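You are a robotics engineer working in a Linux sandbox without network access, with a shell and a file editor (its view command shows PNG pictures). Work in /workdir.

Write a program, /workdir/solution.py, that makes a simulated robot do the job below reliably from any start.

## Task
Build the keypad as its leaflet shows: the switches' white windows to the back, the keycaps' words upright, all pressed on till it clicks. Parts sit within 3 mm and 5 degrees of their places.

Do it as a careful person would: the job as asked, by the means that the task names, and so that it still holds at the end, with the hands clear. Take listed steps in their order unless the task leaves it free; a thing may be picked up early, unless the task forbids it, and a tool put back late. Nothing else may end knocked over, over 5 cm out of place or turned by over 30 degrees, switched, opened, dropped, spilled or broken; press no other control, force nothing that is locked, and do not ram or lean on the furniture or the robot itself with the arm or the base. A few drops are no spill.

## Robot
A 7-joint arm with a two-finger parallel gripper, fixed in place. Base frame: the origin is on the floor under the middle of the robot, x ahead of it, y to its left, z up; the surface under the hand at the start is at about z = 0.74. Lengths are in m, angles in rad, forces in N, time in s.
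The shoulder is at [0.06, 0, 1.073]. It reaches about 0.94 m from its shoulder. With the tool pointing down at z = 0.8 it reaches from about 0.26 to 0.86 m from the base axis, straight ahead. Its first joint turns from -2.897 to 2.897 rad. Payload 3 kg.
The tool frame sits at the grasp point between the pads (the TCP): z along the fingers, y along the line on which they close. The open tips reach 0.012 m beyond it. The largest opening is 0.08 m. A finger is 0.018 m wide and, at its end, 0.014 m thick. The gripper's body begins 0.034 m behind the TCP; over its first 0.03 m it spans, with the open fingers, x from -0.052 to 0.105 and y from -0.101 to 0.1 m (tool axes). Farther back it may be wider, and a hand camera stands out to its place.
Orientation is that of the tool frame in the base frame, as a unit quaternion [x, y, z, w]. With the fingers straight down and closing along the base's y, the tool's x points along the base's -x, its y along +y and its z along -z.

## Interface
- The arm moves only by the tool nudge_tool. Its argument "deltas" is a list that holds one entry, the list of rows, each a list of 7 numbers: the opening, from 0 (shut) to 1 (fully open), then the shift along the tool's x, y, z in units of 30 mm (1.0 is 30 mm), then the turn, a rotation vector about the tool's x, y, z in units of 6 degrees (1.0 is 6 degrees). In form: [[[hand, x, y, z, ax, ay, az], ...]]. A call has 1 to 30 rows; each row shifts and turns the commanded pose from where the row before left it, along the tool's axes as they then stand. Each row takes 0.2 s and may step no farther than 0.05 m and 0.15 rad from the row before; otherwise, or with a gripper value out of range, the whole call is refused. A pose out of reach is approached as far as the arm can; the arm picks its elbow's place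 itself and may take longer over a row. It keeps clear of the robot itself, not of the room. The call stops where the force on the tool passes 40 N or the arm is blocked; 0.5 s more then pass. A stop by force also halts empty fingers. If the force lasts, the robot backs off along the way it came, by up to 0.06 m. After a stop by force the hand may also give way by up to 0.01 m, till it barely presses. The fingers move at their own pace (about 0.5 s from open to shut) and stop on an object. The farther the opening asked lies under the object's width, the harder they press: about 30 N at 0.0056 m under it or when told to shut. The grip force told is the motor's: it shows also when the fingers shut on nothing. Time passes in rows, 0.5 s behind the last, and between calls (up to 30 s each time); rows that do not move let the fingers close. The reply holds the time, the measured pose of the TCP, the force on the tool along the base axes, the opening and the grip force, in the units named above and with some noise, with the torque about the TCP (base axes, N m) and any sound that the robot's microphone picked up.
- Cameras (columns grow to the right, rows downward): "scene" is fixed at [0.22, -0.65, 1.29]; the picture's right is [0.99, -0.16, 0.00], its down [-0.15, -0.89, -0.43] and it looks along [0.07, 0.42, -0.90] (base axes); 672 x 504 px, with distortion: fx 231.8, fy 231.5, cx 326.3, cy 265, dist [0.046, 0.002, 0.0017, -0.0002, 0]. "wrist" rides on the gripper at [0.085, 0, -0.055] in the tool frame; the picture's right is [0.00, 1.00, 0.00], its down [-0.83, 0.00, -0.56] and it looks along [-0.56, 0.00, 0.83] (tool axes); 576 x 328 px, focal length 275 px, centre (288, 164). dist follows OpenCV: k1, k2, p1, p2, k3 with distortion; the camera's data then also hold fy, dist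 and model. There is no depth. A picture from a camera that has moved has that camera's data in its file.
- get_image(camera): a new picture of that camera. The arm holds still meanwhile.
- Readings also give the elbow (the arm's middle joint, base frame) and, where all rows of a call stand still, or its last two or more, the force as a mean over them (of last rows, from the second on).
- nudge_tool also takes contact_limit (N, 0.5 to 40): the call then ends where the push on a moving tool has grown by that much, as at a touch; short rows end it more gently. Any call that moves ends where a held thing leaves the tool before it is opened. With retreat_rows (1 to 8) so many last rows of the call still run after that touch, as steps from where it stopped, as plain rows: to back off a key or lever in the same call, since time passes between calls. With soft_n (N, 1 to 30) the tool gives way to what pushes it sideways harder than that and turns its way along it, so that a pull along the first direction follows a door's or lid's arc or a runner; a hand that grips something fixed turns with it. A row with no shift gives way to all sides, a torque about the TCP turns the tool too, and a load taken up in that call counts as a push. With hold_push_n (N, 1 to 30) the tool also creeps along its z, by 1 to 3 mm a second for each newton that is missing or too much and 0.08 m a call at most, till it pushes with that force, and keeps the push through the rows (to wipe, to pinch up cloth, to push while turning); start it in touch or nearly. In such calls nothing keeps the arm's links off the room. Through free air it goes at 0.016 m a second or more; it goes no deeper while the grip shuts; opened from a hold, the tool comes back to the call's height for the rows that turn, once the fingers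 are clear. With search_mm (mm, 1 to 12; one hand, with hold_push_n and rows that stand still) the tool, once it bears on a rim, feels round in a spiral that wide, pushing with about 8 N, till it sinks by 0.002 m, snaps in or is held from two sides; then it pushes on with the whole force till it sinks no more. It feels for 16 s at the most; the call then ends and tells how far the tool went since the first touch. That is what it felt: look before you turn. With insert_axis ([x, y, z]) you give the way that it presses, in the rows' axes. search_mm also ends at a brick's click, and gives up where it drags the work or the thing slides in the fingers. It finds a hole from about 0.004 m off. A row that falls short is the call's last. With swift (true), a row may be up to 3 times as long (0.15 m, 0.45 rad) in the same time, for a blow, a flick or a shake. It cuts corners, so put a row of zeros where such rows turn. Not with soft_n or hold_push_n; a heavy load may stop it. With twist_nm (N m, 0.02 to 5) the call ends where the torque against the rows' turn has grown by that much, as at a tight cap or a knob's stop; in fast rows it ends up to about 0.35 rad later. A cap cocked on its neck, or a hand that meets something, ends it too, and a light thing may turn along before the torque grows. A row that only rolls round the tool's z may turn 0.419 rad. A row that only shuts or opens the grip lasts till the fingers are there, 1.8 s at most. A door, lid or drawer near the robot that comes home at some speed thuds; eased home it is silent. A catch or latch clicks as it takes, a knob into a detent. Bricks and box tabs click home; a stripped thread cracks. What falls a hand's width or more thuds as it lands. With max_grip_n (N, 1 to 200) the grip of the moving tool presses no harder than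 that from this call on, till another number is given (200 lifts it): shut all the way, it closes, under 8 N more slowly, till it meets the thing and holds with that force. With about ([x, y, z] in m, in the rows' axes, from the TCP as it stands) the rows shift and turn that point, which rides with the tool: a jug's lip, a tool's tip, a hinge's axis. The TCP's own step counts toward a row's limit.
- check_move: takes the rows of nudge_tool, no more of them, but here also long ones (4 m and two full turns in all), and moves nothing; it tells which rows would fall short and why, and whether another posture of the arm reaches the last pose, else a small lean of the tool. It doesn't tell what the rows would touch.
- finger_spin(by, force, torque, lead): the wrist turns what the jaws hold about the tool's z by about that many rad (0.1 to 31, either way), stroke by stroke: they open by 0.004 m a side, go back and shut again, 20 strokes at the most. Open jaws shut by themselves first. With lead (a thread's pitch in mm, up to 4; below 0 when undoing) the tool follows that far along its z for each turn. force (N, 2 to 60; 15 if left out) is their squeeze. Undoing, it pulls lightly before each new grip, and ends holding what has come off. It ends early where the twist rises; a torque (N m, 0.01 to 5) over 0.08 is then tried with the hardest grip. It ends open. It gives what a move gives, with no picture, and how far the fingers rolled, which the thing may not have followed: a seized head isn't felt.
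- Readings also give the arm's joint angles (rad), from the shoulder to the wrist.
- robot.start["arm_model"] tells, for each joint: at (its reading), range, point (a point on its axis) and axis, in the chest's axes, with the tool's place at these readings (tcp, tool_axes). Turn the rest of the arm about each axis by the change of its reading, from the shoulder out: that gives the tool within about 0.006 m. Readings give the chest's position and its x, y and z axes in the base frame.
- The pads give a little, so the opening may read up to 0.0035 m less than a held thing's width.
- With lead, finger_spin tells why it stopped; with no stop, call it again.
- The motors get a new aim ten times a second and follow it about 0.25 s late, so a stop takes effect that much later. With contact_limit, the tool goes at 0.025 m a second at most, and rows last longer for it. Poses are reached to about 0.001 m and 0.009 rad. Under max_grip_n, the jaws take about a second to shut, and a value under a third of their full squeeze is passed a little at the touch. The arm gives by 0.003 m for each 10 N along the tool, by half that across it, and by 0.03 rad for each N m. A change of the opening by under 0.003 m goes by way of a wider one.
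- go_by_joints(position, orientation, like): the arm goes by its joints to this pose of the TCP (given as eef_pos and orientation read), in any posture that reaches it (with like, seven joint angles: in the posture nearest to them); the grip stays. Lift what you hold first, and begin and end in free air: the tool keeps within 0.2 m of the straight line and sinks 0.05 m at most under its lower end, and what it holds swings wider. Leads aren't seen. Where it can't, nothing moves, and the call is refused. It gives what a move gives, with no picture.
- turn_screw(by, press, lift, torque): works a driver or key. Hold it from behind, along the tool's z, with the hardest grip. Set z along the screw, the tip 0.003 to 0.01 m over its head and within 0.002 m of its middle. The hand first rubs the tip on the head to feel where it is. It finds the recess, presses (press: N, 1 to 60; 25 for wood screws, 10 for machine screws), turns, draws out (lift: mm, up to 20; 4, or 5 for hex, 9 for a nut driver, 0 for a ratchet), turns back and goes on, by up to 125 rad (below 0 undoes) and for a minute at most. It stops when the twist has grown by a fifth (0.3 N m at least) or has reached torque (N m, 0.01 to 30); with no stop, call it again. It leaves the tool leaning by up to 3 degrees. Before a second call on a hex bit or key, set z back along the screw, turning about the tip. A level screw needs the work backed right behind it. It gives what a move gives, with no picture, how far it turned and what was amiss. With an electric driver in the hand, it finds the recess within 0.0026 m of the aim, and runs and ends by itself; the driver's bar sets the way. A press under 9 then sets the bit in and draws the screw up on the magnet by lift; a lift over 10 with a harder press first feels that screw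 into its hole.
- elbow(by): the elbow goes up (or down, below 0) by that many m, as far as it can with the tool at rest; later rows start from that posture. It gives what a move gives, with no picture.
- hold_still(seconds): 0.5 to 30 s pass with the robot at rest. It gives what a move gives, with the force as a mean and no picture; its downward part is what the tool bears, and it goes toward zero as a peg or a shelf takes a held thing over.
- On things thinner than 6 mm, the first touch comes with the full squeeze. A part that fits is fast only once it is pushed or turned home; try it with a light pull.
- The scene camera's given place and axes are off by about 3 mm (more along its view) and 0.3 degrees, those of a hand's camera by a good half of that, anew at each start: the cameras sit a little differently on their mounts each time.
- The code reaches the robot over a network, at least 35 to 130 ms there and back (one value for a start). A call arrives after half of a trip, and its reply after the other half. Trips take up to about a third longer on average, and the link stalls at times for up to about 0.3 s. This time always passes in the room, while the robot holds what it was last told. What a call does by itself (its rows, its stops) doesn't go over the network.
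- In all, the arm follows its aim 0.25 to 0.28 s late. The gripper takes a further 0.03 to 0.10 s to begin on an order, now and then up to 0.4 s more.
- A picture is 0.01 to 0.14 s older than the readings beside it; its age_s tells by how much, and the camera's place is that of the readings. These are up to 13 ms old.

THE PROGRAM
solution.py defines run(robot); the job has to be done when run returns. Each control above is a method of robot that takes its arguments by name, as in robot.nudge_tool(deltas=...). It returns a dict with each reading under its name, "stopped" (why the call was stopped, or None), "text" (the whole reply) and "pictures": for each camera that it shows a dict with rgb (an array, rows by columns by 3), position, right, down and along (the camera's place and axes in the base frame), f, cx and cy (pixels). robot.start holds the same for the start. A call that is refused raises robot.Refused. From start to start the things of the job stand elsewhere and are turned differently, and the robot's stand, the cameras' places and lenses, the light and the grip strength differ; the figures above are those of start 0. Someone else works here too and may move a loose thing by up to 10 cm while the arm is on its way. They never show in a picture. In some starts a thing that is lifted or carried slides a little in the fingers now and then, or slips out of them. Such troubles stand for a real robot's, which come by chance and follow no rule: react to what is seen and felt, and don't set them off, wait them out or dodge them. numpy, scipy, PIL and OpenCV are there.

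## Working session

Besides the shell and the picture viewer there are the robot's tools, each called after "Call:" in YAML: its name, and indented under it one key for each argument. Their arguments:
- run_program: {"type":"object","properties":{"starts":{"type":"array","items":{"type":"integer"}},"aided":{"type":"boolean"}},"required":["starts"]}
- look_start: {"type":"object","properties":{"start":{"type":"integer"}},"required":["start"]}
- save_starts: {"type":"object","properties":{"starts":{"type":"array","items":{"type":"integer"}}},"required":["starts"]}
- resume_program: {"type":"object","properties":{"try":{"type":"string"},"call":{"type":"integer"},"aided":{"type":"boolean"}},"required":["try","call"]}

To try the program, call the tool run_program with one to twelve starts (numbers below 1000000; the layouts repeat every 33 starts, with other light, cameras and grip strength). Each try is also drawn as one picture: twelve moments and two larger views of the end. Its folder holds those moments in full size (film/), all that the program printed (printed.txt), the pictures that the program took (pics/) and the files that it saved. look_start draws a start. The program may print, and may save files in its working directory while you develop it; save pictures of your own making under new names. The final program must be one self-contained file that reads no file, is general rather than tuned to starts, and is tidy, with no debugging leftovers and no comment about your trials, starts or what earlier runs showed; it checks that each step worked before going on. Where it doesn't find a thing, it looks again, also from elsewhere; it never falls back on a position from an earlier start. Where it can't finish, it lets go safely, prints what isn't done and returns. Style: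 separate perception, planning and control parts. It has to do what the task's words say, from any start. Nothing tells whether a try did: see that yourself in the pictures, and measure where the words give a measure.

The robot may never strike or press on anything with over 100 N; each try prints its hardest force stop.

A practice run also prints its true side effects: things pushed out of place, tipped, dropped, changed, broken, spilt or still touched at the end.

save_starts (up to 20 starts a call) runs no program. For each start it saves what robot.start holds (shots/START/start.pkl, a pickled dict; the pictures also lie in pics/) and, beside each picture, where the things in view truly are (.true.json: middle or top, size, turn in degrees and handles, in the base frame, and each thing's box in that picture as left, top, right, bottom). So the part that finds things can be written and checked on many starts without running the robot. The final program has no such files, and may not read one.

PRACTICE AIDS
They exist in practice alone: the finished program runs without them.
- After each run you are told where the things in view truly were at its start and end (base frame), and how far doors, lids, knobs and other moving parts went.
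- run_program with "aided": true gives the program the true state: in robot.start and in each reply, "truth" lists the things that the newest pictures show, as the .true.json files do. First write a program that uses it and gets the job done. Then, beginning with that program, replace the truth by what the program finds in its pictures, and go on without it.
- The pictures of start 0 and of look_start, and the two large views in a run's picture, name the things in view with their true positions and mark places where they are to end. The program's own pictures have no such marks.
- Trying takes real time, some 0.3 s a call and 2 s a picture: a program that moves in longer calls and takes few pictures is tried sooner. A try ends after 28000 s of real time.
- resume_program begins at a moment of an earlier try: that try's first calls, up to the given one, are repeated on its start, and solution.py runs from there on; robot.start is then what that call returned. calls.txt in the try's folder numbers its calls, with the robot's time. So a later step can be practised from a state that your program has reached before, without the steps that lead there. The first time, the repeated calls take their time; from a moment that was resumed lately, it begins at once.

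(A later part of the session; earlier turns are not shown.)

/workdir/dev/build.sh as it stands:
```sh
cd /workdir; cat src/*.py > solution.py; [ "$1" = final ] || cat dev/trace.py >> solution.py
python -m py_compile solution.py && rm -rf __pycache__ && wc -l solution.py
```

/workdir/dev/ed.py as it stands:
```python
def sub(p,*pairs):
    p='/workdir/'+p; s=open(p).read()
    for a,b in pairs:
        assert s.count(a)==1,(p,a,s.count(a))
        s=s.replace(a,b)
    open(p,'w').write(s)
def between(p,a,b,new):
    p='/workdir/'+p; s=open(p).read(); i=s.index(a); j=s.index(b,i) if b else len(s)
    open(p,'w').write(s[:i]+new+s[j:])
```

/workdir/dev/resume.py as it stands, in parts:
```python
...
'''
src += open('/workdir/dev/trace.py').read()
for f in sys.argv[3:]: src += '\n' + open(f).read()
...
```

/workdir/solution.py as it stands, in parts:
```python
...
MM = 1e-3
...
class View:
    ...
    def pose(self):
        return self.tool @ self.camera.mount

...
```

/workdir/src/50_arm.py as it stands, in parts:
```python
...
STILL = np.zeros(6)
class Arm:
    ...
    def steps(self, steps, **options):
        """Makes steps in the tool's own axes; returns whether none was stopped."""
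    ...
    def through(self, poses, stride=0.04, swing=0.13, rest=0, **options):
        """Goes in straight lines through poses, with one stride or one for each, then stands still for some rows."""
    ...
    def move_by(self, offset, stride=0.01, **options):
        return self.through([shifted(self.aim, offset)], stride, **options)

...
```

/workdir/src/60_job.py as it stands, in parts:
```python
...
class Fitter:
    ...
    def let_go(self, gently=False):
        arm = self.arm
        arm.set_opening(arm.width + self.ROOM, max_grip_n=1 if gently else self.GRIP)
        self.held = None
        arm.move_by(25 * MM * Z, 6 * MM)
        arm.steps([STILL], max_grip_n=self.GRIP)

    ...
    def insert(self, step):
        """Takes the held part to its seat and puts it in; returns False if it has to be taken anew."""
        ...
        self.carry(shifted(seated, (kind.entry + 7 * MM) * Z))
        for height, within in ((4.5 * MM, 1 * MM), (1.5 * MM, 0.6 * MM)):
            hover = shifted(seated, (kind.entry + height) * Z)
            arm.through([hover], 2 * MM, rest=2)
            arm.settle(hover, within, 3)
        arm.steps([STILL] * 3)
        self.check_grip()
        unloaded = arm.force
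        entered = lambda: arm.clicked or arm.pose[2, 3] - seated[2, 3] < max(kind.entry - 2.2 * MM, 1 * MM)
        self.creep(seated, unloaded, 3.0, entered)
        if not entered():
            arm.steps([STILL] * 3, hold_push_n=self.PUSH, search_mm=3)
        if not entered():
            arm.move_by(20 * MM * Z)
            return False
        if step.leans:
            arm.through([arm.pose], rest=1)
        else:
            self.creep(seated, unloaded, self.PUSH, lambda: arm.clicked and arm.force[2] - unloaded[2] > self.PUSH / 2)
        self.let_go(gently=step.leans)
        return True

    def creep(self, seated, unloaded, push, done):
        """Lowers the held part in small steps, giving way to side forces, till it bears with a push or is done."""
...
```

```bash
cd /workdir && cat > /tmp/e.py <<'EOF'
import sys
sys.path.insert(0,'/workdir/dev')
from ed import *
sub('src/60_job.py',
('''        entered = lambda: arm.clicked or arm.pose[2, 3] - seated[2, 3] < max(kind.entry - 2.2 * MM, 1 * MM)
        self.creep(seated, unloaded, 3.0, entered)
        if not entered():
            arm.steps([STILL] * 3, hold_push_n=self.PUSH, search_mm=3)
        if not entered():
            arm.move_by(20 * MM * Z)
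            return False
        if step.leans:
            arm.through([arm.pose], rest=1)
        else:
            self.creep(seated, unloaded, self.PUSH, lambda: arm.clicked and arm.force[2] - unloaded[2] > self.PUSH / 2)
        self.let_go(gently=step.leans)
        return True
''','''        down_to = lambda height: arm.clicked or arm.pose[2, 3] - seated[2, 3] < height
        entered = partial(down_to, max(kind.entry - 2.2 * MM, 1 * MM))
        self.creep(seated, unloaded, 3.0, entered)
        if not entered():
            arm.steps([STILL] * 3, hold_push_n=self.PUSH, search_mm=3)
        if entered() and step.leans:
            arm.through([arm.pose], rest=1)
        elif entered():
            self.creep(seated, unloaded, self.PUSH, lambda: arm.clicked and arm.force[2] - unloaded[2] > self.PUSH / 2)
        if not (entered() if kind.small else down_to(3 * MM)):
            arm.move_by(20 * MM * Z)
            return False
        self.let_go(gently=step.leans)
        return True
'''))
EOF
python /tmp/e.py && sh dev/build.sh && python -c "import ast;ast.parse(open('solution.py').read())" && cat src/20_product.py src/50_arm.py
```

```text
2116 solution.py

# ======================================================================================
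# The product and the hand
# ======================================================================================

STUDS = [(-69, -19), (-69, 19), (69, -23), (69, 23)]
SHAFTS = [(46, 16), (46, -16)]
# A finger hardly fits between the two rows. So the switches go in in zigzag from the left, each held
# by its right half, where the other row is still empty.
KEYS = {"red": (-54, -16), "white": (-43, 16), "green": (-32, -16), "purple": (-21, 16),
        "yellow": (-10, -16), "orange": (1, 16), "blue": (12, -16)}

BENCH = 0.74
BASE_HEIGHT, TRAY_HEIGHT, RAIL_HEIGHT = 12 * MM, 6 * MM, 12 * MM
CLUTTER_HEIGHT, LOW_CLUTTER = 26 * MM, 10 * MM       # a safe guess and a bold one at the height of unknown things
BASE = Shape([Solid("base", rounded(162.5, 70.3, 5.7), 0), Solid("stripe", square(136, 4.1, (0, -33.1)), 0.2)]
             + [Solid("brass", circle(7, at, 12), 0, 8) for at in STUDS]
             + [Solid("stud", circle(4, at, 12), 8, 15.6) for at in STUDS]
             + [Solid("stud", circle(4, at, 12), 15.6, 19.5, circle(1.9, at, 12)) for at in STUDS], 1.5)
BOARD = Shape([Solid("green", square(150, 58), -1.6, 0), Solid("socket", square(7.5, 9, (-71, 0)), -4.8, -1.6)]
              + [Solid("bare", circle(4.4, at, 12), 0) for at in STUDS]
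              + [Solid("bare", circle(4.8, at, 12), 0) for at in KEYS.values()]
              + [Solid("gold", circle(2.2, np.add(at, pad), 8), 0)
                 for at in KEYS.values() for pad in ((-3.8, 3.8), (2.5, 5.0))]
              + [Solid("encoder", square(12, at=at), 0, 5.5) for at in SHAFTS]
              + [Solid("shaft", circle(6, at, 12), 5.5, 19) for at in SHAFTS], 1.5)
PLATE = Shape([Solid("steel", square(150, 58), 0), Solid("feet", square(130, 40), -5, -4)]
              + [Solid("hole", circle(4.4, at, 12), 0.02) for at in STUDS]
              + [Solid("hole", square(14, at=at), 0.02) for at in [*KEYS.values(), *SHAFTS]], 1.5)
BOARD_WEIGHT, PLATE_WEIGHT = 0.41, 0.28               # in N
SOCKET_END = np.array([-75, 0, -1.6]) * MM            # the board's edge under which its socket stands out
SWITCH = Shape([Solid("black", circle(3.8, count=8), -9.25, -5.95),
                Solid("black", square(13.7), -5.95, -0.95),
                Solid("black", square(15.6), -0.95, 1.55),
                Solid("black", square(15.6), 1.55, 5.5, square(12.1)),
                Solid("teal", square(7.2, 6.6), 5.5, 5.7),
                Solid("teal", square(4, 1.3), 5.7, 9.25), Solid("teal", square(1.3, 4), 5.7, 9.25),
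                Solid("white", square(8.1, 3.2, (0, 5)), 4.5, 5.65)], 0.8)
CAP = Shape([Solid("side", square(18), -5.5, -1), Solid("side", square(18), -1, 5.5, square(13.8)),
             Solid("top", square(13.8), 5.5)], 0.8)
KNOB = Shape([Solid("knurl", circle(20.2, count=24), -7.9, 7), Solid("end", circle(18, count=24), -8, -7.9),
              Solid("knurl", circle(20.2, count=24), 7, 8, circle(18, count=24)), Solid("end", circle(18, count=24), 8)], 0.8)
WORDS = dict(zip(KEYS, ("ERASE", "COPY", "WRITE", "TEST", "CHECK", "HALT", "EJECT")))
DARK_WORDS = ("COPY", "HALT", "CHECK")
WORD_LENGTH, CAP_TOP, KNOB_END = 11.3 * MM, 5.5 * MM, 8 * MM


class Hold:
    """Two opposite faces of a part by which the pads can take it (given in mm).

    The pads close along the y of its frame. With levels for the fingertips and places along its x,
    the best first, it serves to mount the part; without them, only to move or right it.
    """

    def __init__(self, width, length, low, high, tips=(), places=(0,), yaw=0.0, at=(0, 0), deepest=-np.inf):
        self.frame = pose_of(np.r_[at, 0] * MM, turn(Z * yaw * DEG))
        self.width, self.length, self.deepest = width * MM, length * MM, deepest * MM
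        self.tips, self.places = np.array(tips) * MM, np.array(places) * MM
        self.middle = Z * (low + high) / 2 * MM
        self.face = np.array([(u, 0, z) for u in np.arange(0.5 - length / 2, length / 2)
                              for z in np.arange(low + 0.25, high, 0.5)]) * MM - self.middle


@dataclass(eq=False)
class Kind:
    """A sort of part: how it looks, how it may lie, how it is held and how it goes in."""
    name: str
    shape: Shape
    looks: dict                       # its materials, each with the likeness that it shows and a weight
    holds: list
    radius: float
    folds: int                        # in how many turns about its z its outline is the same
    entry: float                      # how far above its seat it meets the rim, stud or shaft
    rests: dict                       # tilts in degrees at which it may be set down, and their costs
    word: str = ""
    double: "Kind" = None             # another part that can be mistaken for it

    @property
    def small(self):
        return self.radius < 0.02

    @cached_property
    def envelope(self):
        """A shape that holds it however it is turned."""
        reach = 1.5 * self.radius / MM
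        return Shape([Solid("air", circle(2 * reach), -reach, reach)], 20)

    @property
    def crown(self):
        """The point on which to press it."""
        return np.array([0 if self.small else 29 * MM, 0, self.shape.corners[:, 2].max() if self.small else 0])


SHAFT_HOLDS = [Hold(6, 3, 7, 19, yaw=yaw, at=at, deepest=6.5) for at in SHAFTS for yaw in range(0, 180, 30)]
BOARD_KIND = Kind("board", BOARD, {"green": ("green", 1), "encoder": ("not green", 2), "shaft": ("not green", 2)},
                  [Hold(58, 130, -1.6, 0, tips=(-3.2, -2.6, -2), places=(0, -12, 12, -24, 24, -36, 36)), *SHAFT_HOLDS],
                  radius=60 * MM, folds=2, entry=11.5 * MM, rests={0: 0})
PLATE_KIND = Kind("plate", PLATE, {"steel": ("steel", 1), "hole": ("not steel", 1)},
                  [Hold(58, 130, -2, 0, tips=(-3.2, -2.6, -2), places=(0, -12, 12, -24, 24, -36, 36))],
                  radius=60 * MM, folds=2, entry=9.5 * MM, rests={0: 0})
SWITCH_KIND = Kind("switch", SWITCH, {"black": ("black", 1), "teal": ("teal", 2), "white": ("window", 2)},
                   [Hold(15.6, 15, -1, 1.5, tips=[-0.2], places=[7.7]), Hold(15.6, 15, -1, 1.5, yaw=90)],
                   radius=10 * MM, folds=4, entry=5 * MM, rests={0: 0, 33.5: 3, 42: 3.5, 78: 8, 90: 8.5, 118: 11})
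TOPPLING = {0: 0, 12: 0.8, 24: 1.6, 36: 2.5, 42: 3, 90: 9, 108: 9.5, 120: 10.5}
KNOB_KIND = Kind("knob", KNOB, {"end": ("white", 1), "knurl": ("white", 1)},
                 [Hold(20.2, 3, -8, 7, tips=(3, 4), yaw=yaw) for yaw in range(0, 180, 30)],
                 radius=11 * MM, folds=24, entry=9.3 * MM, rests=TOPPLING)
# With the back row on, the outer caps of the front row are held by their outer halves, and the
# inner ones are put on leaning forward, so that the finger behind them stays out of the gap.
CAP_OFFSETS, CAP_LEANS = {"blue": 8.3, "red": -8.3}, {"yellow": 16, "green": 16}
CAP_KINDS = {colour: Kind(colour + " keycap", CAP, {"side": (colour, 1), "top": (colour, 1)},
                          [Hold(18, 18, -5.5, -1, tips=(-3.6, -3), places=[CAP_OFFSETS.get(colour, 0)]),
                           Hold(18, 18, -5.5, -1, yaw=90)],
                          radius=10 * MM, folds=4, entry=2.5 * MM, rests=TOPPLING, word=word,
                          double=KNOB_KIND if colour == "white" else None)
             for colour, word in WORDS.items()}


class Step:
    """A part and its seat in the keypad's frame (given in mm)."""

    def __init__(self, name, kind, at, height, yaw=0.0, lean=0.0):
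        self.name, self.kind = name, kind
        self.seat = pose_of(np.r_[at, height] * MM, turn(Z * yaw * DEG))
        self.leans, self.lean = bool(lean), turned(X * lean * DEG, (0, 0, -4.5 * MM))


STEPS = ([Step("board", BOARD_KIND, (0, 0), 9.6), Step("plate", PLATE_KIND, (0, 0), 14.3)]
         + [Step(f"switch for the {colour} key", SWITCH_KIND, at, 15.25) for colour, at in KEYS.items()]
         + [Step(f"{colour} keycap", CAP_KINDS[colour], KEYS[colour], 27.15, lean=CAP_LEANS.get(colour, 0))
            for colour in ("orange", "purple", "white", "blue", "yellow", "green", "red")]
         + [Step("front knob", KNOB_KIND, SHAFTS[1], 27, yaw=-30), Step("back knob", KNOB_KIND, SHAFTS[0], 27, yaw=90)])
SEAT_PLAY = 1.9 * MM


@cache
def keypad_shape(count):
    """The keypad after so many steps."""
    return Shape(BASE.solids + [solid.moved(step.seat[:3, 3]) for step in STEPS[:count] for solid in step.kind.shape.solids
                                if count < 2 or solid.material not in ("bare", "gold", "socket", "feet")], 1.2)


LEAFLET = Shape([Solid("paper", square(420, 203, (0, 98.5)), 10, 265, square(420, 56, (0, 172)))], 6)
LEAFLET_SLOPE = np.tan(60 * DEG)

CAMERA_AXIS = unit(np.array([-0.5624, 0, 0.8269]))
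GIVEN_MOUNT = pose_of((0.085, 0, -0.055), np.array([Y, np.cross(CAMERA_AXIS, Y), CAMERA_AXIS]).T)
FULL_OPENING = 0.08


def finger_shape(opening):
    gap = opening / MM / 2
    return Shape([solid for side in (1, -1) for solid in (
        Solid("finger", square(18, 16, (0, side * (gap + 8))), -8, 9.5, square(18, 14.5, (0, side * (gap + 7.25)))),
        Solid("finger", square(21, 16, (0, side * (gap + 19))), -40, -7, square(18, 9, (0, side * (gap + 12)))))], 4)


def box_points(xs, ys, zs, spacing):
    """Points through a box that is given by its bounds in mm."""
    ranges = [np.linspace(low, high, int((high - low) / spacing) + 2) for low, high in (xs, ys, zs)]
    return np.stack(np.meshgrid(*ranges), -1).reshape(-1, 3) * MM


TIP, PAD_WIDTH, FINGER_THICKNESS = 12.3 * MM, 18 * MM, 14.3 * MM
HAND_POINTS = np.vstack([box_points((-50, 37), (-95, 95), (-32.1, -32), 12), box_points((-52, 40), (-102, 102), (-90, -47), 50),
                         box_points((62, 77), (-27, 27), (-34.1, -34), 12), box_points((92, 107), (-27, 27), (-53.1, -53), 12),
                         box_points((-65, 110), (-65, 65), (-130, -85), 70), box_points((-65, 65), (-65, 65), (-280, -180), 130)])


def hand_points(opening, shut=None):
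    """Points of the hand that may touch things as the fingers go from one opening to another."""
    inner, outer = (opening if shut is None else shut) / MM / 2, opening / MM / 2
    finger = np.vstack([box_points((-9, 9), (inner, outer + FINGER_THICKNESS / MM), (TIP / MM, TIP / MM), 3),
                        box_points((-9, 9), (outer, outer + 16), (-8, 5), 9), box_points((-10, 10), (outer + 8, outer + 26), (-22, -22), 11)])
    return np.unique(np.vstack([HAND_POINTS, finger, finger * (1, -1, 1)]), axis=0)


REST_POINTS = np.unique(hand_points(0) * (1, 0, 1), axis=0)


# ======================================================================================
# Control
# ======================================================================================

class Mishap(Exception):
    """Something did not go as planned; the step may be tried again."""


class Impasse(Mishap):
    """Trying again would not help."""


STILL = np.zeros(6)


class Arm:
    """Moves the tool and keeps the newest readings."""

    ROW_SHIFT, ROW_TURN, ROWS = 0.03, 6 * DEG, 30

    def __init__(self, robot):
        self.robot = robot
        self.kinematics = Kinematics(robot.start)
        self.camera = Camera()
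        self.hand = 1.0
        self.sounds = ""
        self.take(robot.start)
        self.aim = self.pose              # the commanded pose, round which friction scatters the true one

    def call(self, control, **arguments):
        try:
            return getattr(self.robot, control)(**arguments)
        except self.robot.Refused as refusal:
            raise Mishap(f"the robot refused a call ({refusal})") from None

    def take(self, reply):
        self.pose = pose_of(reply["eef_pos"], Rotation.from_quat(reply["orientation"]).as_matrix())
        self.joints, self.width = np.array(reply["joint angles"]), reply["width"]
        self.force = np.array(reply.get("mean force", reply["force"]))
        self.sounds += str(reply.get("heard", ""))
        return reply

    @property
    def clicked(self):
        """Whether something has snapped home since the sounds were cleared, and not come off again."""
        return self.sounds.rfind("snap") > self.sounds.rfind("pop")

    def steps(self, steps, **options):
        """Makes steps in the tool's own axes; returns whether none was stopped."""
        for first in range(0, len(steps), self.ROWS):
            chunk = np.array(steps[first:first + self.ROWS])
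            rows = np.c_[np.full(len(chunk), self.hand), chunk[:, :3] / self.ROW_SHIFT, chunk[:, 3:] / self.ROW_TURN]
            stopped = self.take(self.call("nudge_tool", deltas=[rows.tolist()], **options))["stopped"]
            self.aim = self.pose if stopped or "hold_push_n" in options else reduce(stepped, chunk, self.aim)
            if stopped:
                return False
            if np.linalg.norm(self.force) < 1.5:
                lag = step_between(self.aim, self.pose)
                self.aim = stepped(self.aim, lag * (0.2 + 0.8 * ramp(np.linalg.norm(lag[:3]), 1.3 * MM, 2.5 * MM)))
        return True

    def through(self, poses, stride=0.04, swing=0.13, rest=0, **options):
        """Goes in straight lines through poses, with one stride or one for each, then stands still for some rows."""
        steps, last = [], self.aim
        for pose, longest in zip(poses, np.broadcast_to(stride, len(poses))):
            whole = step_between(last, pose)
            count = int(max(np.linalg.norm(whole[:3]) / longest, np.linalg.norm(whole[3:]) / swing)) + 1
            path = [stepped(last, whole * k / count) for k in range(count + 1)]
            steps += [step_between(*pair) for pair in itertools.pairwise(path)]
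            last = pose
        return self.steps(steps + [STILL] * rest, **options)

    def settle(self, pose, within=0.4 * MM, tries=5):
        """Corrects the last fraction of a millimetre."""
        for _ in range(tries):
            error = step_between(self.pose, pose)
            if np.abs(error[:3]).max() < within and np.abs(error[3:]).max() < within / 0.06:
                break
            self.through([pose], rest=1)

    def travel(self, relief, target, load=np.zeros((0, 3))):
        """Goes to a pose by a route that keeps the hand and its load clear of the relief."""
        points = np.vstack([hand_points(max(self.width, self.hand * FULL_OPENING)), load])
        route = plan_route(self.kinematics, relief, self.pose, target, points)
        if route is None:
            raise Mishap("there is no free way for the arm")
        if not self.through(route, rest=2):
            raise Mishap("the arm was stopped on its way")
        self.settle(target, 3 * MM, 2)
        if np.linalg.norm(self.pose[:3, 3] - target[:3, 3]) > 6 * MM:
            raise Mishap("the arm fell short")

    def straighten(self, relief):
        """Swings the elbow back upright where it has drifted aside and there is room to do so."""
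        pose = plan_straightening(self.kinematics, relief, self.pose, self.joints) if abs(self.joints[2]) > 0.55 else None
        if pose is not None:
            with suppress(Mishap):
                self.take(self.call("go_by_joints", position=pose[:3, 3].tolist(), like=self.kinematics.solve(pose)[0][0].tolist(),
                                    orientation=Rotation.from_matrix(pose[:3, :3]).as_quat().tolist()))
                self.aim = self.pose

    def feel_to(self, pose, limit):
        """Goes slowly towards a pose, slowest at the end; returns whether it got there without meeting anything."""
        while True:
            left = np.linalg.norm(self.pose[:3, 3] - pose[:3, 3])
            brink = shifted(pose, (self.aim - pose)[:3, 3] * 6 * MM / max(left, 6 * MM))
            if self.through([brink, pose], (2.5 * MM, 1.05 * MM), contact_limit=limit):
                return True
            if np.linalg.norm(self.pose[:3, 3] - pose[:3, 3]) > left - 1 * MM or np.linalg.norm(self.force) > limit:
                return False

    def move_by(self, offset, stride=0.01, **options):
        return self.through([shifted(self.aim, offset)], stride, **options)

    def open_to(self, opening):
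        """Sets the opening that the fingers take on with the next move."""
        self.hand = float(np.clip(opening / FULL_OPENING, 0, 1))

    def set_opening(self, opening, **options):
        self.open_to(opening)
        self.steps([STILL], **options)

    def wait(self, seconds):
        self.take(self.call("hold_still", seconds=seconds))

    def weigh(self):
        self.wait(10)
        return -self.force[2]

    def picture(self, camera="wrist"):
        return View(self.call("get_image", camera=camera)["pictures"][camera], self.width, self.camera)
```

Call:
run_program:
  starts: [78,90,81]

```text
start 78: the program ran to its end; ended at 1557 s after 523 calls; force stops 0; side effects: none; picture: runs/094_start78/film.png
truly, at the start (base frame, m): keypad board middle [0.774, -0.085, 0.766], turned 91.0 degrees; switch plate middle [0.763, -0.139, 0.754], turned -94.0 degrees; key switch middle [0.433, 0.031, 0.749], turned 53.0 degrees; red keycap middle [0.45, -0.182, 0.745], turned -134.0 degrees; key switch middle [0.447, -0.035, 0.749], turned -30.0 degrees; green keycap middle [0.76, -0.302, 0.745], turned 88.0 degrees; key switch middle [0.715, -0.388, 0.749], turned 62.0 degrees; yellow keycap middle [0.769, -0.36, 0.745], turned 118.0 degrees; key switch middle [0.691, 0.161, 0.749], turned -146.0 degrees; blue keycap middle [0.493, -0.188, 0.745], turned 130.0 degrees; key switch middle [0.558, -0.321, 0.755], turned 78.0 degrees; white keycap middle [0.443, -0.374, 0.745], turned -134.0 degrees; key switch middle [0.604, -0.037, 0.748], turned 90.0 degrees; purple keycap middle [0.686, -0.351, 0.749], turned -95.0 degrees; key switch middle [0.773, 0.085, 0.749], turned -60.0 degrees; orange keycap middle [0.582, -0.268,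 0.745], turned -136.0 degrees
truly, at the end (base frame, m): keypad board middle [0.365, -0.275, 0.755], turned -89.0 degrees; switch plate middle [0.374, -0.223, 0.742], turned 74.0 degrees; green keycap middle [0.76, -0.302, 0.745], turned 88.0 degrees; key switch middle [0.715, -0.388, 0.749], turned 62.0 degrees; yellow keycap middle [0.769, -0.36, 0.745], turned 118.0 degrees; key switch middle [0.691, 0.161, 0.749], turned -146.0 degrees; key switch middle [0.558, -0.321, 0.755], turned 78.0 degrees; white keycap middle [0.443, -0.374, 0.745], turned -134.0 degrees; key switch middle [0.604, -0.037, 0.748], turned 90.0 degrees; purple keycap middle [0.686, -0.351, 0.749], turned -95.0 degrees; key switch middle [0.773, 0.085, 0.749], turned -60.0 degrees; orange keycap middle [0.582, -0.268, 0.745], turned -136.0 degrees; knurled knob middle [0.717, -0.278, 0.748], turned 109.0 degrees; knurled knob middle [0.519, -0.299, 0.754], turned -103.0 degrees; keycap board middle [0.598, -0.357, 0.743], turned -89.0 degrees; copper heat sink middle [0.55, -0.484, 0.756], turned -90.0 degrees
Trouble: the board does not come to lie right.
Trouble: the board is stuck fast to the plate.
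Not done: board, plate, switch for the red key, switch for the white key, switch for the green key, switch for the purple key, switch for the yellow key, switch for the orange key, switch for the blue key, orange keycap, purple keycap, white keycap, blue keycap, yellow keycap, green keycap, red keycap, front knob, back knob

start 90: the program ran to its end; ended at 6323 s after 2726 calls; force stops 6, the hardest at 40 N; side effects: none; picture: runs/094_start90/film.png
truly, at the start (base frame, m): keypad board middle [0.387, -0.602, 0.765], turned 125.0 degrees; switch plate middle [0.399, -0.681, 0.755], turned -134.0 degrees; key switch middle [0.372, -0.519, 0.748], turned 28.0 degrees; red keycap middle [0.039, -0.568, 0.745], turned 1.0 degrees; key switch middle [0.316, -0.399, 0.748], turned -45.0 degrees; green keycap middle [0.237, -0.832, 0.745], turned 174.0 degrees; key switch middle [0.504, -0.336, 0.749], turned 166.0 degrees; yellow keycap middle [0.259, -0.714, 0.749], turned -175.0 degrees; key switch middle [0.309, -0.351, 0.749], turned 90.0 degrees; blue keycap middle [0.148, -0.689, 0.751], turned -86.0 degrees; key switch middle [0.242, -0.39, 0.749], turned -55.0 degrees; white keycap middle [0.077, -0.62, 0.745], turned 136.0 degrees; key switch middle [0.598, -0.536, 0.749], turned -135.0 degrees; purple keycap middle [0.206, -0.473, 0.745], turned -2.0 degrees; key switch middle [0.245, -0.441, 0.749], turned 63.0 degrees; orange keycap middle [0.521, -0.602, 0.745], turned -47.0 degrees
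truly, at the end (base frame, m): keypad board middle [0.334, -0.214, 0.752], turned -152.0 degrees; switch plate middle [0.422, -0.209, 0.744], turned -44.0 degrees; key switch middle [0.372, -0.519, 0.748], turned 28.0 degrees; red keycap middle [0.039, -0.568, 0.745], turned 1.0 degrees; key switch middle [0.315, -0.4, 0.748], turned -43.0 degrees; green keycap middle [0.237, -0.832, 0.745], turned 174.0 degrees; key switch middle [0.504, -0.336, 0.749], turned 166.0 degrees; yellow keycap middle [0.259, -0.714, 0.749], turned -175.0 degrees; key switch middle [0.212, -0.429, 0.748], turned 117.0 degrees; blue keycap middle [0.148, -0.689, 0.751], turned -86.0 degrees; key switch middle [0.181, -0.38, 0.748], turned -83.0 degrees; white keycap middle [0.077, -0.62, 0.745], turned 136.0 degrees; key switch middle [0.598, -0.536, 0.749], turned -135.0 degrees; purple keycap middle [0.2, -0.479, 0.745], turned -1.0 degrees; key switch middle [0.267, -0.458, 0.748], turned 58.0 degrees; orange keycap middle [0.521, -0.602, 0.745], turned -47.0 degrees
Trouble: the board does not come to lie right.
Trouble: the board does not come to lie right.
Trouble: the arm fell short.
Trouble: the fingers met something beside the board.
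Trouble: the arm was stopped on its way.
Trouble: the board does not come to lie right.
Trouble: the fingers do not hold the board as they should.
Trouble: the arm was stopped on its way.
Trouble: the fingers do not hold the board as they should.
Trouble: the board does not come to lie right.
Not done: board, plate, switch for the red key, switch for the white key, switch for the green key, switch for the purple key, switch for the yellow key, switch for the orange key, switch for the blue key, orange keycap, purple keycap, white keycap, blue keycap, yellow keycap, green keycap, red keycap, front knob, back knob

start 81: the program ran to its end; ended at 5915 s after 2206 calls; force stops 0; side effects: kp switch2 on the floor; picture: runs/094_start81/film.png
truly, at the start (base frame, m): keypad board middle [0.722, -0.185, 0.767], turned 179.0 degrees; switch plate middle [0.766, -0.22, 0.756], turned -83.0 degrees; key switch middle [0.441, -0.094, 0.749], turned 31.0 degrees; red keycap middle [0.723, -0.38, 0.745], turned 145.0 degrees; key switch middle [0.763, 0.009, 0.755], turned 100.0 degrees; green keycap middle [0.801, -0.458, 0.745], turned 61.0 degrees; key switch middle [0.791, -0.098, 0.749], turned 42.0 degrees; yellow keycap middle [0.481, -0.37, 0.745], turned -28.0 degrees; key switch middle [0.495, -0.058, 0.749], turned -78.0 degrees; blue keycap middle [0.775, -0.411, 0.745], turned -119.0 degrees; key switch middle [0.379, -0.066, 0.749], turned -148.0 degrees; white keycap middle [0.601, -0.312, 0.745], turned 3.0 degrees; key switch middle [0.577, 0.041, 0.755], turned -58.0 degrees; purple keycap middle [0.64, -0.461, 0.751], turned -63.0 degrees; key switch middle [0.78, -0.364, 0.749], turned -123.0 degrees; orange keycap middle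 [0.446, -0.252, 0.745], turned 107.0 degrees
truly, at the end (base frame, m): keypad board middle [0.559, -0.205, 0.769], turned -90.0 degrees; switch plate middle [0.559, -0.205, 0.764], turned -90.0 degrees; key switch middle [0.575, -0.184, 0.768], turned -90.0 degrees; red keycap middle [0.723, -0.38, 0.745], turned 145.0 degrees; key switch middle [0.575, -0.206, 0.768], turned -90.0 degrees; green keycap middle [0.801, -0.458, 0.745], turned 61.0 degrees; yellow keycap middle [0.481, -0.37, 0.745], turned -28.0 degrees; key switch middle [0.575, -0.162, 0.768], turned -90.0 degrees; blue keycap middle [0.775, -0.411, 0.745], turned -119.0 degrees; key switch middle [0.543, -0.195, 0.768], turned -91.0 degrees; white keycap middle [0.601, -0.312, 0.745], turned 3.0 degrees; key switch middle [0.543, -0.151, 0.768], turned -91.0 degrees; purple keycap middle [0.64, -0.461, 0.751], turned -63.0 degrees; key switch middle [0.543, -0.173, 0.768], turned -91.0 degrees; orange keycap middle [0.446, -0.252, 0.745], turned 107.0 degrees; knurled knob middle [0.43, -0.335, 0.748], turned -21.0 degrees
Trouble: the board is no longer as it was seen.
Trouble: the arm was stopped on its way.
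Trouble: the arm was stopped on its way.
Trouble: the arm was stopped on its way.
Trouble: no switch is to be seen.
Trouble: no switch is to be seen.
Trouble: no switch is to be seen.
Trouble: there is no free way for the arm.
Trouble: the switch is no longer as it was seen.
Trouble: the switch is no longer as it was seen.
Trouble: no switch is to be seen.
Trouble: no switch is to be seen.
Trouble: no switch is to be seen.
Trouble: the arm fell short.
Not done: switch for the blue key, orange keycap, purple keycap, white keycap, blue keycap, yellow keycap, green keycap, red keycap, front knob, back knob
```

```bash
cd /workdir && ls runs/094_start81 && cat dev/lg.sh && cat dev/trace.py && grep -n -i "trouble\|mishap" runs/094_start81/log.txt | head -40
```

```text
calls.txt
film
film.png
joints.txt
log.txt
pics
plan110.pkl
plan1436.pkl
plan1516.pkl
plan2142.pkl
plan2200.pkl
plan342.pkl
plan361.pkl
plan449.pkl
plan578.pkl
plan625.pkl
plan648.pkl
printed.txt
relief138.png
relief14.png
relief168.png
relief201.png
relief228.png
relief249.png
relief267.png
relief305.png
relief323.png
relief33.png
relief351.png
relief368.png
relief386.png
relief422.png
relief447.png
relief464.png
relief47.png
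relief487.png
relief505.png
relief523.png
relief542.png
relief560.png
relief576.png
relief58.png
relief614.png
relief631.png
relief659.png
relief677.png
relief694.png
relief72.png
relief733.png
relief762.png
relief779.png
relief795.png
relief838.png
relief84.png
solution.py
state.pkl
#!/bin/bash
# summary of logs
for d in "$@"; do echo "== $d"; grep -E "MISHAP|WEIGHT|INSEAT True|STRAY|FORCE|passed its|left the|TEXT|PRESS|DRAG|NO GRASP|pop|thud|nothing at|Error|END|seated.*( inf | -?[2-9]\.[0-9] ov| 1\.[6-9] ov)" /workdir/runs/$d/log.txt | grep -v "fit rise" | cut -c1-${W:-150} | sed 's/ q \[.*//' ; echo "search $(grep -c SEARCH /workdir/runs/$d/log.txt) picks $(grep -c picked /workdir/runs/$d/log.txt) surveys $(grep -c '] survey' /workdir/runs/$d/log.txt) joints $(grep -c go_by /workdir/runs/$d/joints.txt)"; done


# ---- development trace ----
import time as _time, pickle as _pickle, traceback as _tb
np.set_printoptions(suppress=True, linewidth=200, precision=2)
_jl = open('joints.txt', 'w', buffering=1); _log = open('log.txt', 'w', buffering=1); _S = dict(n=0, pic=0, clock=0, t0=_time.time(), scout=None, kp={}, calls=[])
def L(*a): print('[%4d %4.0fs p%d]' % (_S['n'], _S['clock'], _S['pic']), *a, file=_log)
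def fmt(p): return '%s yaw %.1f tilt %.1f' % (np.round(p[:3, 3] * 1e3, 1), heading(p[:3, 0]) / DEG, tilt_of(p) / DEG)
class Spy:
    def __init__(s, robot): s.r = robot; s.start = robot.start; s.Refused = robot.Refused
    def __getattr__(s, k):
        def f(**kw):
            r = getattr(s.r, k)(**kw); _S['n'] += 1; _S['clock'] = r.get('clock', _S['clock']); _S['pic'] += kw.get('camera') == 'wrist'
            if 'width' in r: _S['calls'].append((k, kw, {a: b for a, b in r.items() if a not in ('pictures', 'text')})); _S['last'] = r; print(_S['n'], k, len(kw.get('deltas', [[]])[0]), r['clock'], r['eef_pos'], r['joint angles'], r['elbow'], r['width'], r['force'], file=_jl)
            if r.get('heard'): L('   HEARD', r['heard'], r['eef_pos'])
            if 'search_mm' in kw: L('   SEARCH', r['eef_pos'], r['force'], ' | '.join(l for l in r['text'].split('\n') if l.split(':')[0] not in ('clock','eef_pos','orientation','force','mean force','ft_torque','width','grip_force','joint angles','elbow','chest position','chest axes') and not l.startswith('joints allow'))[:300])
            elif r['stopped']: L('   stopped', r['stopped'][:110], r['eef_pos'], r['force'])
            elif 'short' in r['text']: L('   TEXT', [l for l in r['text'].split('\n') if 'short' in l], r.get('joint angles'))
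            elif 'force' in r and np.linalg.norm(r['force']) > 9: L('   FORCE', r['eef_pos'], r['force'])
            if _S.get('verbose') and k != 'get_image': _S['verbose'](r)
            return r
        return f
def wrap(owner, name, after=None, before=None):
    g = globals() if owner is None else None
    old = g[name] if g else getattr(owner, name)
    def new(*a, **k):
        if before: before(*a, **k)
        r = old(*a, **k)
        if after: after(r, *a, **k)
        return r
    if g: g[name] = new
    else: setattr(owner, name, new)
_views = {}
def _pic(v, arm, *a):
    if a: return
    v.no = _S['pic']; _views[v.no] = (v.tool, arm.width); _S['scout'] and _S['kp'].update({v.no: (_S['scout'].place.keypad, _S['scout'].place.done)})
wrap(Arm, 'picture', _pic)
def _fit(r, shape, pose, views, *a, **k):
    import sys
    who = sys._getframe(2).f_code.co_name
    if who in ('pick', 'follow_keypad', 'regard_held', 'fit_at_seat'):
        L('  fit', who, [v.no for v in views], 'score %.2f' % r.score, 'moved', step_between(pose, r.pose) * [1e3, 1e3, 1e3, 57.3, 57.3, 57.3])
wrap(None, 'fit_shape', _fit)
def _conv(r, kind, fit, views):
    o = overlap(kind, fit.pose[None], views)
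    L('  seen', kind.name, [v.no for v in views], fmt(fit.pose), 'edge %.2f ov %.2f' % (fit.score, o[0][0] / o[1][0]), 'word %.2f' % word_match(kind.word, fit.pose, views) if kind.word else 'bore %.2f' % bore_match(fit.pose, views) if kind is KNOB_KIND else '', 'belief %.2f' % r)
wrap(None, 'conviction', _conv)
wrap(None, 'refind', lambda r, shape, pose, *a: L('  refind %.2f' % r.score, fmt(r.pose), step_between(pose, r.pose) * [1e3, 1e3, 1e3, 57.3, 57.3, 57.3]))
wrap(None, 'find_base', lambda r, *a: L('  find_base %.2f' % r.score, fmt(r.pose)))
wrap(Scout, 'examine', lambda r, s, kind, lead, least, *a: (r is None and L('  nothing at', lead * 1e3), a and L('  STRAY lead', apply(inverse(s.place.keypad), lead) * 1e3, 'found' if r else 'not found')))
wrap(Scout, 'take_stock', lambda r, s: (L('survey', [v.no for v in s.overview], 'keypad', fmt(s.place.keypad), 'leaflet', fmt(inverse(s.place.frame) @ s.place.leaflet)), _S.update(scout=s),
     cv2.imwrite('relief%d.png' % _S['pic'], cv2.applyColorMap(np.uint8(np.clip((s.place.obstacles().heights.T[::-2, ::2] - BENCH) * 5000, 0, 255)), cv2.COLORMAP_VIRIDIS))))
def _grasp(g, kin, relief, kind, holds, pose, seat, *a):
    if g is None: L('  NO GRASP')
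    else: L('  grasp', 'MOUNTS' if g.mounts else 'rest %.0f' % ((best_rest(kind, g.hold, g.grip)[0] or 0) / DEG), 'hold', kind.holds.index(g.hold), 'r %.3f' % kin.polar(g.tool)[1], 'twist %.0f lean %.0f pitch %.0f askew %.0f open %.1f' % (kin.polar(g.tool)[3] / DEG, 180 - tilt_of(g.tool) / DEG, 180 - tilt_of(g.grip) / DEG, np.linalg.norm(step_between(pose @ g.hold.frame @ g.grip, g.tool)[3:]) / DEG, (g.opening - g.hold.width) * 1e3), 'tip', apply(g.grip, (0, 0, TIP))[[0, 2]] * 1e3)
    if g is None or not g.mounts:
        sl, _ = relief.window(pose[:3, 3], 0.3); _pickle.dump((relief.frame, sl, relief.heights[sl].astype(np.float32), kind.name, pose, seat), open('plan%d.pkl' % _S['n'], 'wb'))
wrap(None, 'plan_grasp', _grasp)
wrap(Fitter, 'mount', before=lambda s, step: L('STEP', step.name, 'real %.0f' % (_time.time() - _S['t0'])))
wrap(Fitter, 'pick', lambda r, s, sighting, grasp: L('  picked w %.1f' % (s.arm.width * 1e3), 'off', (s.held.grip - grasp.grip)[:3, 3] * 1e3))
wrap(Fitter, 'let_go', before=lambda s, **k: L('  let go', fmt(s.arm.pose), 'F', s.arm.force))
wrap(Fitter, 'press', lambda r, s, step: L('  PRESSED', s.arm.clicked))
wrap(Scout, 'shows_in_seat', lambda r, s, step: s.close_ups and L('  INSEAT', r))
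wrap(Arm, 'weigh', lambda r, s: L('  WEIGHT %.2f' % r))
def _share(r, *a):
    import sys
    if sys._getframe(2).f_code.co_name == 'pick': L('  share %.2f' % r)
wrap(None, 'share_shown', _share)
wrap(Fitter, 'drag', before=lambda s, g: L('  DRAG'))
wrap(None, 'rise_of', lambda r, step, keypad, count, views: L('  seated', step.name, '%.1f' % (r * 1e3), 'ov %.2f' % np.divide(*overlap(step.kind, (keypad @ step.seat)[None], views))[0], 'kp', fmt(keypad)))
def _creep0(s, target, *a):
    _S['rows'] = []; R = s.place.keypad[:3, :3]
    _S['verbose'] = lambda r: _S['rows'].append('%.1f,%.1f,%.1f(%.0f,%.0f,%.1f)' % (*((np.array(r['eef_pos']) - target[:3, 3]) @ R * 1e3), *(np.array(r.get('mean force', r['force'])) @ R)))
def _creep1(r, *a): _S['verbose'] = None; _S['rows'] and L('  creep', ' '.join(_S['rows']))
wrap(Fitter, 'creep', _creep1, _creep0)
_init = Mishap.__init__
def _mis(s, *a): r = _S['last']; L('MISHAP', *a, r['eef_pos'], 'w', r['width'], 'q', r['joint angles']); _init(s, *a)
Mishap.__init__ = _mis
_run = run
def run(robot):
    try: _run(Spy(robot))
    except Exception: L(_tb.format_exc()); print(_tb.format_exc()[-900:])
    L('END real %.0f' % (_time.time() - _S['t0']))
    s = _S['scout']
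    if s: _pickle.dump(dict(calls=_S['calls'], kp=_S['kp'], views=_views, mount=s.arm.camera.mount, grey=s.arm.camera.grey, cream=s.arm.camera.cream, keypad=s.place.keypad, frame=s.place.frame, leaflet=s.place.leaflet, done=s.place.done), open('state.pkl', 'wb'))
def _lg0(s, **k): _S['lean'] = s.arm.pose; _S['rows'] = []; R = s.place.keypad[:3, :3]; _S['verbose'] = lambda r: _S['rows'].append('%.1f,%.1f,%.1f(%.0f,%.0f,%.1f)w%.1f' % (*((np.array(r['eef_pos']) - _S['lean'][:3, 3]) @ R * 1e3), *(np.array(r.get('mean force', r['force'])) @ R), r['width'] * 1e3))
def _lg1(r, s, **k): _S['verbose'] = None; L('  released', ' '.join(_S['rows']))
wrap(Fitter, 'let_go', _lg1, _lg0)
45:[ 132  347s p25] MISHAP the board is no longer as it was seen [0.3515, -0.3728, 0.7828] w 0.0647 q [-0.942, 0.391, 0.031, 2.449, -0.005, 0.323, -2.464]
78:[ 228  520s p50] MISHAP the arm was stopped on its way [0.4499, 0.0416, 0.8145] w 0.0 q [-0.014, 0.152, 0.106, 2.74, -0.068, 0.25, 1.065]
114:[ 317  676s p76] MISHAP the arm was stopped on its way [0.5443, -0.1599, 0.793] w 0.0006 q [0.11, 0.461, -0.375, 2.33, 0.407, 0.407, 0.972]
255:[ 601 1216s p130] MISHAP the arm was stopped on its way [0.5344, -0.3437, 0.8174] w 0.0002 q [-0.26, 0.548, -0.36, 2.068, 0.344, 0.581, 0.723]
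363:[ 849 1867s p220] MISHAP no switch is to be seen [0.3246, -0.0255, 0.9195] w 0.0797 q [0.182, -0.445, -0.464, 2.899, 0.068, 0.986, -2.541]
434:[1008 2371s p297] MISHAP no switch is to be seen [0.2017, -0.3198, 0.8234] w 0.0797 q [-0.691, 0.042, -0.443, 2.875, 0.068, 0.229, 1.464]
493:[1144 2762s p360] MISHAP no switch is to be seen [0.567, -0.6017, 0.8144] w 0.0797 q [-0.927, 1.143, 0.108, 0.92, -0.112, 1.084, -0.747]
567:[1313 3282s p439] MISHAP there is no free way for the arm [0.2203, 0.3634, 0.8132] w 0.0797 q [0.888, 0.169, 0.232, 2.723, -0.155, 0.255, -0.344]
618:[1438 3632s p497] MISHAP the switch is no longer as it was seen [0.2314, -0.2353, 0.8006] w 0.0219 q [-1.459, 0.222, 0.686, 2.724, -0.859, 0.906, -0.791]
655:[1518 3838s p534] MISHAP the switch is no longer as it was seen [0.2435, 0.1383, 0.7973] w 0.0231 q [-0.056, 0.136, 0.813, 2.866, -0.62, 0.808, -0.223]
721:[1675 4297s p606] MISHAP no switch is to be seen [0.2249, -0.3114, 0.8358] w 0.0802 q [-0.955, -0.009, -0.131, 2.873, -0.007, 0.278, 1.585]
780:[1810 4668s p669] MISHAP no switch is to be seen [0.634, -0.5883, 0.8333] w 0.0802 q [-0.784, 1.189, -0.091, 0.827, 0.284, 1.002, -0.99]
857:[1990 5253s p754] MISHAP no switch is to be seen [0.2088, 0.2022, 0.8506] w 0.0802 q [1.295, -0.201, -0.487, 2.936, 0.113, 0.771, -2.798]
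946:[2203 5912s p850] MISHAP the arm fell short [0.2665, 0.1567, 0.8317] w 0.025 q [-0.33, -0.682, 1.585, 3.032, 1.192, 0.581, -3.321]
```

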